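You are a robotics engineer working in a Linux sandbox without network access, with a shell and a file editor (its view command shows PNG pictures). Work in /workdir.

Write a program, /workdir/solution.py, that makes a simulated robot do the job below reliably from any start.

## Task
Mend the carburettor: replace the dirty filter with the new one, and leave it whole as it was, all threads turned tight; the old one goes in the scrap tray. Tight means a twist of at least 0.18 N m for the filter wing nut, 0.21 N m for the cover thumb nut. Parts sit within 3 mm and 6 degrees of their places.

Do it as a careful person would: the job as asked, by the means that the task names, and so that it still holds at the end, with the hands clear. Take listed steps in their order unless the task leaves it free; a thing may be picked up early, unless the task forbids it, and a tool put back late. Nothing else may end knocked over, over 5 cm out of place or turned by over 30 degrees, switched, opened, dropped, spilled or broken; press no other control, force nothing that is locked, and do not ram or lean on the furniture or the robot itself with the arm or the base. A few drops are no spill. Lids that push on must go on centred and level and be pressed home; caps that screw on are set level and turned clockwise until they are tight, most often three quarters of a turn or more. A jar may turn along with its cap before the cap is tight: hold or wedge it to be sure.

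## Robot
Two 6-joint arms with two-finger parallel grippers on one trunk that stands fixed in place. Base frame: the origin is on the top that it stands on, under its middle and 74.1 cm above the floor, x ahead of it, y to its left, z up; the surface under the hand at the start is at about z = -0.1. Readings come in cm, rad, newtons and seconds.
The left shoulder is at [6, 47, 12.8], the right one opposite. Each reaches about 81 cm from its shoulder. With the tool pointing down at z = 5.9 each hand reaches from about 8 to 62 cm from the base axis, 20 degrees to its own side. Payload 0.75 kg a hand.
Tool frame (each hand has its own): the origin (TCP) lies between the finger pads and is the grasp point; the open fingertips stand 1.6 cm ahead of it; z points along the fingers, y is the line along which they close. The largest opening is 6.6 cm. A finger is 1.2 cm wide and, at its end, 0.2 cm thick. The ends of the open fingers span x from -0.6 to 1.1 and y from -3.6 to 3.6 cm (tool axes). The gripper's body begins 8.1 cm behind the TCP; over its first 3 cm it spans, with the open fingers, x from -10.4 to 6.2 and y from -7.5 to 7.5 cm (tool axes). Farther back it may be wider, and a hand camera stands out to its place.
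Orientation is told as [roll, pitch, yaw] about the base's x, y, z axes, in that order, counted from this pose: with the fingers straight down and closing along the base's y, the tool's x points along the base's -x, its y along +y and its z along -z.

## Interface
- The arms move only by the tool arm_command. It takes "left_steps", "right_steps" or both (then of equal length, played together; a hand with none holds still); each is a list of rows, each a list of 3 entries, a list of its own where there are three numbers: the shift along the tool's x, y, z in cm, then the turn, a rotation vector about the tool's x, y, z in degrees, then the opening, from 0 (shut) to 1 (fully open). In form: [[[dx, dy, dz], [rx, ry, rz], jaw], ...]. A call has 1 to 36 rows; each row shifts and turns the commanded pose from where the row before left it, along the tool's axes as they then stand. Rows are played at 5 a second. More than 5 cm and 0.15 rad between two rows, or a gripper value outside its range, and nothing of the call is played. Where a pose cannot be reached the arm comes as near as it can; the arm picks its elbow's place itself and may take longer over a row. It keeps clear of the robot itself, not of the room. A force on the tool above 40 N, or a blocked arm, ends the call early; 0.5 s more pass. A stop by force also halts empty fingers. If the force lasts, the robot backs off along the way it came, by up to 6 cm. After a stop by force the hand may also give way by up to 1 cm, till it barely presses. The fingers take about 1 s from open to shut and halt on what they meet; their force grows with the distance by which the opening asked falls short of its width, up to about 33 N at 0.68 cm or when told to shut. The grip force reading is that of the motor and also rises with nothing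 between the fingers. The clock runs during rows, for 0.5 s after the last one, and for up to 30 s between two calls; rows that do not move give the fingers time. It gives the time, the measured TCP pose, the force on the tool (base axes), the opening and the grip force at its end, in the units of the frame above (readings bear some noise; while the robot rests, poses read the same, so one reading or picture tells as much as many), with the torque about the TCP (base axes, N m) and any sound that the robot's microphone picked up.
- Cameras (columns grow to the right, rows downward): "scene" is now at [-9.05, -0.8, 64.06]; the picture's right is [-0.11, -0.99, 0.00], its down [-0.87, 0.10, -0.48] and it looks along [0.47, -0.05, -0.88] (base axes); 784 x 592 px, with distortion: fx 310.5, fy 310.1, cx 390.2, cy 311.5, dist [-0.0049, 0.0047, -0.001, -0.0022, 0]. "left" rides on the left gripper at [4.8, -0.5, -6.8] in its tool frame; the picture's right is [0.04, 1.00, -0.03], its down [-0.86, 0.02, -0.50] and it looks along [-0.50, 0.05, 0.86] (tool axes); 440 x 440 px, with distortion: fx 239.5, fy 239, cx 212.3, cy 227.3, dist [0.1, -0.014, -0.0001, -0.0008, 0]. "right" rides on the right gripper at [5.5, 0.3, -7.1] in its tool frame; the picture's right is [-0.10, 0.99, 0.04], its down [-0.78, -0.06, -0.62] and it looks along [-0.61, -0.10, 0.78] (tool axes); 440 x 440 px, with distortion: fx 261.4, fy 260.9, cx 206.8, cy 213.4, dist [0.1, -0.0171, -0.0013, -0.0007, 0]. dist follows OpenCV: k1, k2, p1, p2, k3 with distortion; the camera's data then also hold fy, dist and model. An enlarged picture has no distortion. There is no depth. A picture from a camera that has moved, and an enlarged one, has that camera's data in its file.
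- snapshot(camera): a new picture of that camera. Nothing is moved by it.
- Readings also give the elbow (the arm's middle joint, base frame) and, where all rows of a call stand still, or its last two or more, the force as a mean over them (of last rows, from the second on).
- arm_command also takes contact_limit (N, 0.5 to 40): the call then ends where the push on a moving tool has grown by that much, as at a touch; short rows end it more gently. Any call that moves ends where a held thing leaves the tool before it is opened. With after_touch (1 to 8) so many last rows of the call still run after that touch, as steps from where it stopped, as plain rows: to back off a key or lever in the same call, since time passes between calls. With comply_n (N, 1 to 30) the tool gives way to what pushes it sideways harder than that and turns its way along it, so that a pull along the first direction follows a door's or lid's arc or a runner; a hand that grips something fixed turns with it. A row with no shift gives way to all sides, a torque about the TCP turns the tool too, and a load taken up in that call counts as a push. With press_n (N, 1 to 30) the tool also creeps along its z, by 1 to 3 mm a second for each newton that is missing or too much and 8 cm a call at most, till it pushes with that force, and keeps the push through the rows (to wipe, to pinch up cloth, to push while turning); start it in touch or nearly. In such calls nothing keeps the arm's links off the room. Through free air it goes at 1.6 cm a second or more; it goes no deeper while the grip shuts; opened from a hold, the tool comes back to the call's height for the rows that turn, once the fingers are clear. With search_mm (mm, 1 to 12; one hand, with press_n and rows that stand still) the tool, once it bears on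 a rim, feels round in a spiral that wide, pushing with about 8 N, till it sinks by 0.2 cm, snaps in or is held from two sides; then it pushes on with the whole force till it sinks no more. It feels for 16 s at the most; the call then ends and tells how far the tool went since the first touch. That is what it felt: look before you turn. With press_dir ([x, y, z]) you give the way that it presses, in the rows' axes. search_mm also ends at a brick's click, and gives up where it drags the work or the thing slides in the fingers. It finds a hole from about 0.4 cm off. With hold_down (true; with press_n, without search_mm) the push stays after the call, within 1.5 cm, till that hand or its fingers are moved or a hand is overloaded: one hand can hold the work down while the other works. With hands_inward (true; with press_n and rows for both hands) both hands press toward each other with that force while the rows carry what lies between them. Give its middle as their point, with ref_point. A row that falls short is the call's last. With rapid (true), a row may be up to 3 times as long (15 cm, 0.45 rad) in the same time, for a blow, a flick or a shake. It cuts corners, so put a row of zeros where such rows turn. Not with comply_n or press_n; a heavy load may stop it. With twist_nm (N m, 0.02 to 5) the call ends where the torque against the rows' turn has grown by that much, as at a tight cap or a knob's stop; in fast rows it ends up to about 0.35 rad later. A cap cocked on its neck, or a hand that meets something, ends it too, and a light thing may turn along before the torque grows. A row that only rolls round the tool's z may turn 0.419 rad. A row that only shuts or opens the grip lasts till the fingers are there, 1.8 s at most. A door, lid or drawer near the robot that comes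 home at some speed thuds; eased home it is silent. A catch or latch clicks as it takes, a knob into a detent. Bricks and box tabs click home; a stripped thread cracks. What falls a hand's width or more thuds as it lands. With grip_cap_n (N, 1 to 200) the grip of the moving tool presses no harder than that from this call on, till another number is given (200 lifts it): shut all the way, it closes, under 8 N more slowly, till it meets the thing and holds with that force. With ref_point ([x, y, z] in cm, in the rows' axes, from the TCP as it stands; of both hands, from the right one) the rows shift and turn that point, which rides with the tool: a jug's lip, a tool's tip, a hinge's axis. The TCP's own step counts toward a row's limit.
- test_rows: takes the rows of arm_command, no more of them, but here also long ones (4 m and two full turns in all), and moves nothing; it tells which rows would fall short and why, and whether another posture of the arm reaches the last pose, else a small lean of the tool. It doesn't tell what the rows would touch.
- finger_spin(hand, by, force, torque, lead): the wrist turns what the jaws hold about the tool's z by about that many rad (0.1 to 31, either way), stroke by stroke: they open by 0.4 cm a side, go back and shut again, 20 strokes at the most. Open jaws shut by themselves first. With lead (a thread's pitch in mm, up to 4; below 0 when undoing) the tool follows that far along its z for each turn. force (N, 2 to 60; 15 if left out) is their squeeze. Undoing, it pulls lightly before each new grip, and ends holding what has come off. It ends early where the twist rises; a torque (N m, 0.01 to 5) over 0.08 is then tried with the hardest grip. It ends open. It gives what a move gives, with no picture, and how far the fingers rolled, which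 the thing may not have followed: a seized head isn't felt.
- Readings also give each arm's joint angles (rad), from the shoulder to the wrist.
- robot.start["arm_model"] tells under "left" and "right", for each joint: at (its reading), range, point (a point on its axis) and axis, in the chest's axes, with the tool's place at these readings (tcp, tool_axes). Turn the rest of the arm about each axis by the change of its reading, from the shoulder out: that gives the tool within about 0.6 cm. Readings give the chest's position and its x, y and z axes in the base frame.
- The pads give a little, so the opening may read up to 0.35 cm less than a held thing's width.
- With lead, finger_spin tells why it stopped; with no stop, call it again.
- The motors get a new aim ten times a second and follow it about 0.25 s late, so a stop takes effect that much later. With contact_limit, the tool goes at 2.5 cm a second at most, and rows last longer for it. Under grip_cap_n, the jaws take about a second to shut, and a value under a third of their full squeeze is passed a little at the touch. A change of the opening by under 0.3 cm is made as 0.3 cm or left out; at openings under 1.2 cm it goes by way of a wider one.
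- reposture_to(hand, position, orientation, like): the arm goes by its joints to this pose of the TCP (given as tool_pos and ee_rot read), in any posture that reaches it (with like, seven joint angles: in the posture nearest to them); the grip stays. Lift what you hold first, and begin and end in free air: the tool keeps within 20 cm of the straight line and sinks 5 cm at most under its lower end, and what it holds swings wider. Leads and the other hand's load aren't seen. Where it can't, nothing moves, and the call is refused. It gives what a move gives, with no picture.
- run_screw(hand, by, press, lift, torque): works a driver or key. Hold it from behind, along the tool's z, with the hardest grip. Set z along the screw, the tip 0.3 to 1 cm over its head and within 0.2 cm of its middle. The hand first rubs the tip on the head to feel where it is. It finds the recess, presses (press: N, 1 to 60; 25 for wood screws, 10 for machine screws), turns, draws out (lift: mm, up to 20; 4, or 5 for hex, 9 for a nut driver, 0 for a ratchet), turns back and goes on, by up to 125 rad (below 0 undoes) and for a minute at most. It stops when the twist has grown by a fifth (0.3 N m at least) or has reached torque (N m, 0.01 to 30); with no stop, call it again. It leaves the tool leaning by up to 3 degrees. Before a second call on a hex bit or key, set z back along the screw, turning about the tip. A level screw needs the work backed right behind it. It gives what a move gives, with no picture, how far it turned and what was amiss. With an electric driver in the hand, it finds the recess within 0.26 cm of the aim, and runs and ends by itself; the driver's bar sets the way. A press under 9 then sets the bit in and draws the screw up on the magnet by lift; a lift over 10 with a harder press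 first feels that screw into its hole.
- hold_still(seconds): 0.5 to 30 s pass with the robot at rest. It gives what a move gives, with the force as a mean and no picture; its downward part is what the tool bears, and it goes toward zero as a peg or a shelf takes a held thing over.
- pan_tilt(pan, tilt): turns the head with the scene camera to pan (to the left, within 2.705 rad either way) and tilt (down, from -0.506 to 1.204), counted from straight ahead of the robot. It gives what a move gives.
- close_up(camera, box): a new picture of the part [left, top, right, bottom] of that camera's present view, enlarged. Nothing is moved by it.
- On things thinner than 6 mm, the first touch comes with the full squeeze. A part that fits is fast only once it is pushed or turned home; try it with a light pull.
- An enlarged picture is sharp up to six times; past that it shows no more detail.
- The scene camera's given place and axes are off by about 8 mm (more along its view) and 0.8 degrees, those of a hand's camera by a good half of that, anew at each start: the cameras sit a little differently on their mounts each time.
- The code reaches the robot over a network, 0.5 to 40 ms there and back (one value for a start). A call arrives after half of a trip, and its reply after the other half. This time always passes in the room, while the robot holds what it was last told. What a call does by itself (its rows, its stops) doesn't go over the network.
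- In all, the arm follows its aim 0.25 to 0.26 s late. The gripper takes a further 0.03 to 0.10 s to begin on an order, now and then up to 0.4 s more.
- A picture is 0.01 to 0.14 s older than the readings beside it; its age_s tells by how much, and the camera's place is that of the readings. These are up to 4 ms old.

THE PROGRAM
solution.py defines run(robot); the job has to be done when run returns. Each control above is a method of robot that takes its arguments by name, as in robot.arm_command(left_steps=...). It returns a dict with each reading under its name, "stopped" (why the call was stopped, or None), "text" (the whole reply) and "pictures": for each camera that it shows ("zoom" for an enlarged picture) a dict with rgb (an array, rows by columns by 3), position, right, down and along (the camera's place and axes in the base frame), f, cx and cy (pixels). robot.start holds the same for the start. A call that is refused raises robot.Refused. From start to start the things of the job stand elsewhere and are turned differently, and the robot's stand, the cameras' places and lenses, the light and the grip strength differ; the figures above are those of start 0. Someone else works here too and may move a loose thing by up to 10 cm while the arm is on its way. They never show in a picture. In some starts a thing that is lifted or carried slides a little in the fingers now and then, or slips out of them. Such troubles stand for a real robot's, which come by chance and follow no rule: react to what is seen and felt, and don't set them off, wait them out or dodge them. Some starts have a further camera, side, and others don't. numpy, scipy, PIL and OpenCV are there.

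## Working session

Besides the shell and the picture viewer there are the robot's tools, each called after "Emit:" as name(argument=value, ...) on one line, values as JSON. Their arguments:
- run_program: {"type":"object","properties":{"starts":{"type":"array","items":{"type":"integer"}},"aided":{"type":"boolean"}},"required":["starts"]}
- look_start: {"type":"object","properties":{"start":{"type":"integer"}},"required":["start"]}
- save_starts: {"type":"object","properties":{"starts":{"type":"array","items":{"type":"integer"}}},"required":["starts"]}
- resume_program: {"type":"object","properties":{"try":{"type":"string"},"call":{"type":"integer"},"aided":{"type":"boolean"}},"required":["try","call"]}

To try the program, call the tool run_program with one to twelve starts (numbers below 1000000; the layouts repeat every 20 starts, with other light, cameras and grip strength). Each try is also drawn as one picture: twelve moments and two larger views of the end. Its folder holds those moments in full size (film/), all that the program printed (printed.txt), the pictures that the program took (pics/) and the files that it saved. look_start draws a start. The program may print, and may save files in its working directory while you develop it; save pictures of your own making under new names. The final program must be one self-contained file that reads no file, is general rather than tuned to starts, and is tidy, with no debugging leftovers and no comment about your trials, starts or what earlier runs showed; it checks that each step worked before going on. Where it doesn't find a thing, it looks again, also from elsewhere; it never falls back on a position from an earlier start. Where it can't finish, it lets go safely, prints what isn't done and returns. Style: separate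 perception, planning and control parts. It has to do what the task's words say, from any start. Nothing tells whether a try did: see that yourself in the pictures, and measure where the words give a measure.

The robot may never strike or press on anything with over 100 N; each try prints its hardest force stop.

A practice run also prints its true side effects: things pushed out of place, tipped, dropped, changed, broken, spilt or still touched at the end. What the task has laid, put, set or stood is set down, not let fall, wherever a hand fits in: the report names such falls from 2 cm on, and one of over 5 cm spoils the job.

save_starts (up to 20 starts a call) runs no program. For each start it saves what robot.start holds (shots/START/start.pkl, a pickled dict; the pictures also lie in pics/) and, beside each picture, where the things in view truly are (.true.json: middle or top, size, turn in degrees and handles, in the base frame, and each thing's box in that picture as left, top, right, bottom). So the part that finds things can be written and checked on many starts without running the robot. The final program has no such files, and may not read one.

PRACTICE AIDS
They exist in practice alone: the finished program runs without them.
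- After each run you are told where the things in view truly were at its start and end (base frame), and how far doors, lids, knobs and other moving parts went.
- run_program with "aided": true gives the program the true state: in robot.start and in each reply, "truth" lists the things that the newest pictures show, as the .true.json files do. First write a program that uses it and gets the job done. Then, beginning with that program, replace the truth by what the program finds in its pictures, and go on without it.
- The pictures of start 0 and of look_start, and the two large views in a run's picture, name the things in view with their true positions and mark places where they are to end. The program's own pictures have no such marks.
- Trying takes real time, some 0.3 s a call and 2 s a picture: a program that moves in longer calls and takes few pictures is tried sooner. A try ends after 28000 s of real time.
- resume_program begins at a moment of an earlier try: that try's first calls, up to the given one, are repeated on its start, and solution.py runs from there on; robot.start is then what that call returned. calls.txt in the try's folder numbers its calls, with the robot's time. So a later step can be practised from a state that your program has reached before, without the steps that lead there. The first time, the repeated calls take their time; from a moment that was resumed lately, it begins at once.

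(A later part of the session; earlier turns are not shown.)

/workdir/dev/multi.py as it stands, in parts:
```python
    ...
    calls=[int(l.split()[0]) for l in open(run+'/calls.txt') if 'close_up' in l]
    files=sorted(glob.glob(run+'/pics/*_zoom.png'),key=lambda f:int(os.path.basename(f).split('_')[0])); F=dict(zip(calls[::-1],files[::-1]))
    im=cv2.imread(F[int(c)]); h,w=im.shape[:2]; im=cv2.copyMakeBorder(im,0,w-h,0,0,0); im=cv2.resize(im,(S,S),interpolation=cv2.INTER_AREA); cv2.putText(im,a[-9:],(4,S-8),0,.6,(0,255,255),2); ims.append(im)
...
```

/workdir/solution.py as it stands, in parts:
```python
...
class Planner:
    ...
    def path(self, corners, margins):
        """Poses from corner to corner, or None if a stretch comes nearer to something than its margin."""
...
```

```bash
cd /workdir && cat > /tmp/y.py <<'E'
# for each of the 24 tries: the hand picture taken right after the wing nut was tightened
import glob,cv2,numpy as np,os,re
ims=[]
for d in sorted(glob.glob('runs/071_*')+glob.glob('runs/075_*')):
    fs=sorted(glob.glob(d+'/pics/*_zoom.png'),key=lambda f:int(os.path.basename(f).split('_')[0]))
    ns=[int(os.path.basename(f).split('_')[0]) for f in fs]
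    gaps=[i+1 for i in range(len(ns)-1) if ns[i+1]-ns[i]>85]
    i=[g for g in gaps if ns[g]>480][0]
    im=cv2.resize(cv2.imread(fs[i]),(200,200),interpolation=cv2.INTER_AREA); cv2.putText(im,d[-4:],(3,16),0,0.55,(0,255,0),2); ims.append(im)
cv2.imwrite('/tmp/w.png',np.vstack([np.hstack(ims[i:i+6]) for i in range(0,24,6)]))
ims=[]
for d in ('071_start1052','075_start1059','075_start1072'):
    fs=sorted(glob.glob(f'runs/{d}/film/*.png'))
    row=[]
    for f in fs[8:12]:
        im=cv2.imread(f); h,w=im.shape[:2]; im=cv2.resize(im[int(.3*h):int(.85*h),int(.25*w):int(.8*w)],(320,240),interpolation=cv2.INTER_AREA); cv2.putText(im,d[-4:]+' '+os.path.basename(f)[3:-4],(3,16),0,0.55,(0,255,0),2); row.append(im)
    ims.append(np.hstack(row))
cv2.imwrite('/tmp/n.png',np.vstack(ims))
E
python /tmp/y.py; md5sum solution.py runs/075_start1076/solution.py
```

```text
a4842f546cbe0eb696056a92e7b566e6  solution.py
a4842f546cbe0eb696056a92e7b566e6  runs/075_start1076/solution.py
```

View /tmp/w.png

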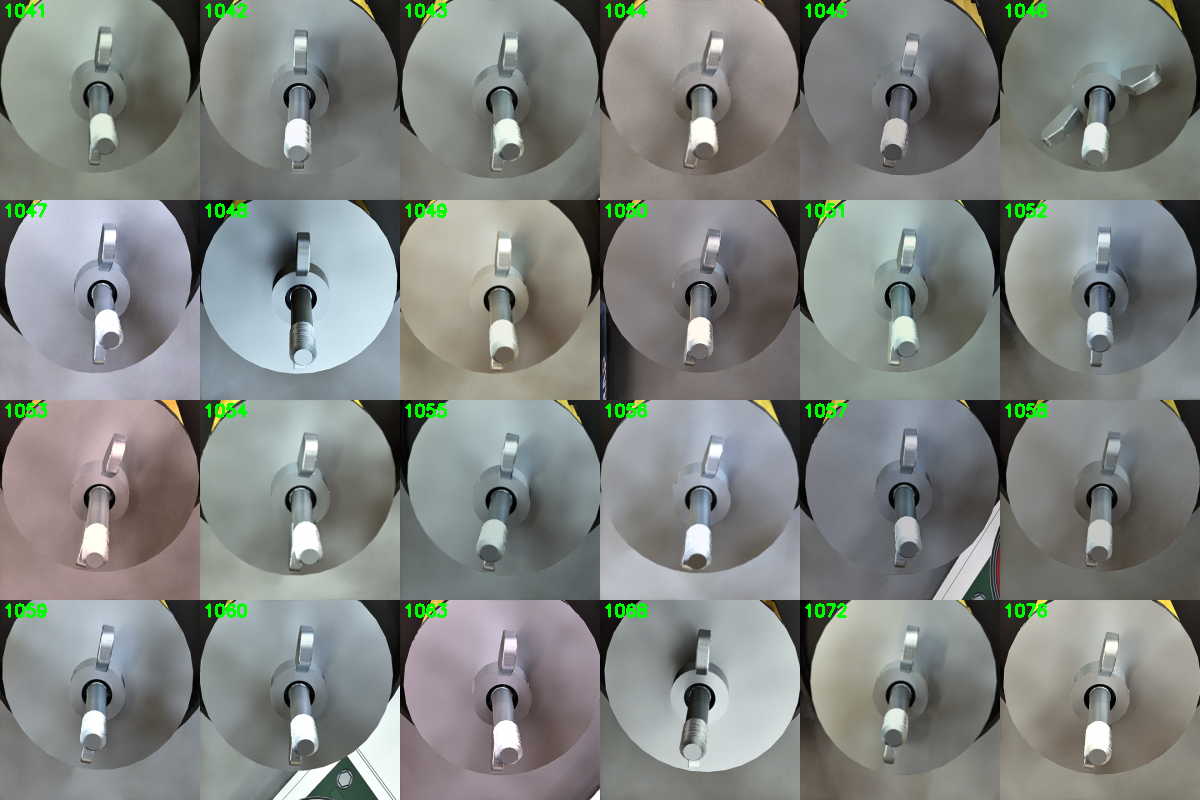

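View /tmp/n.png

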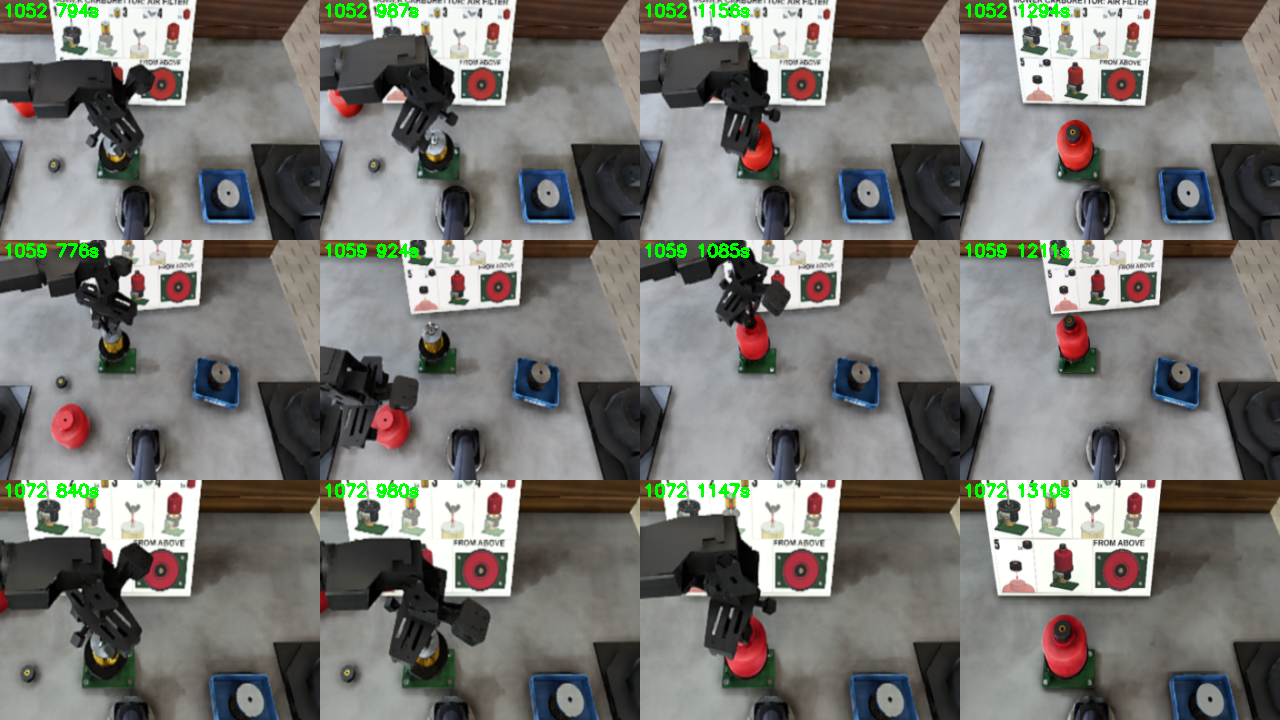

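View /workdir/runs/075_start1057/film.png

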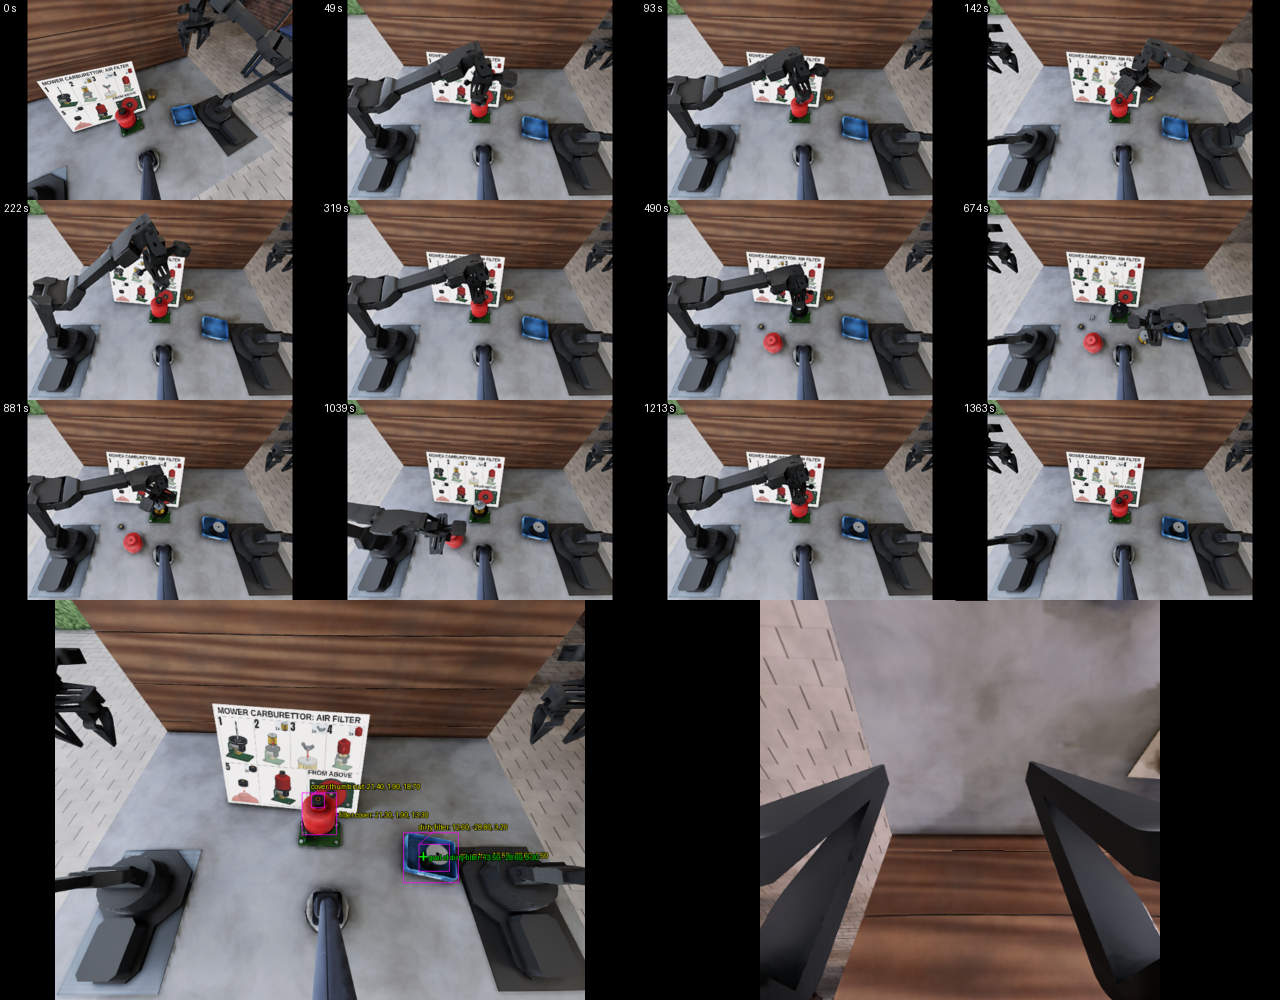

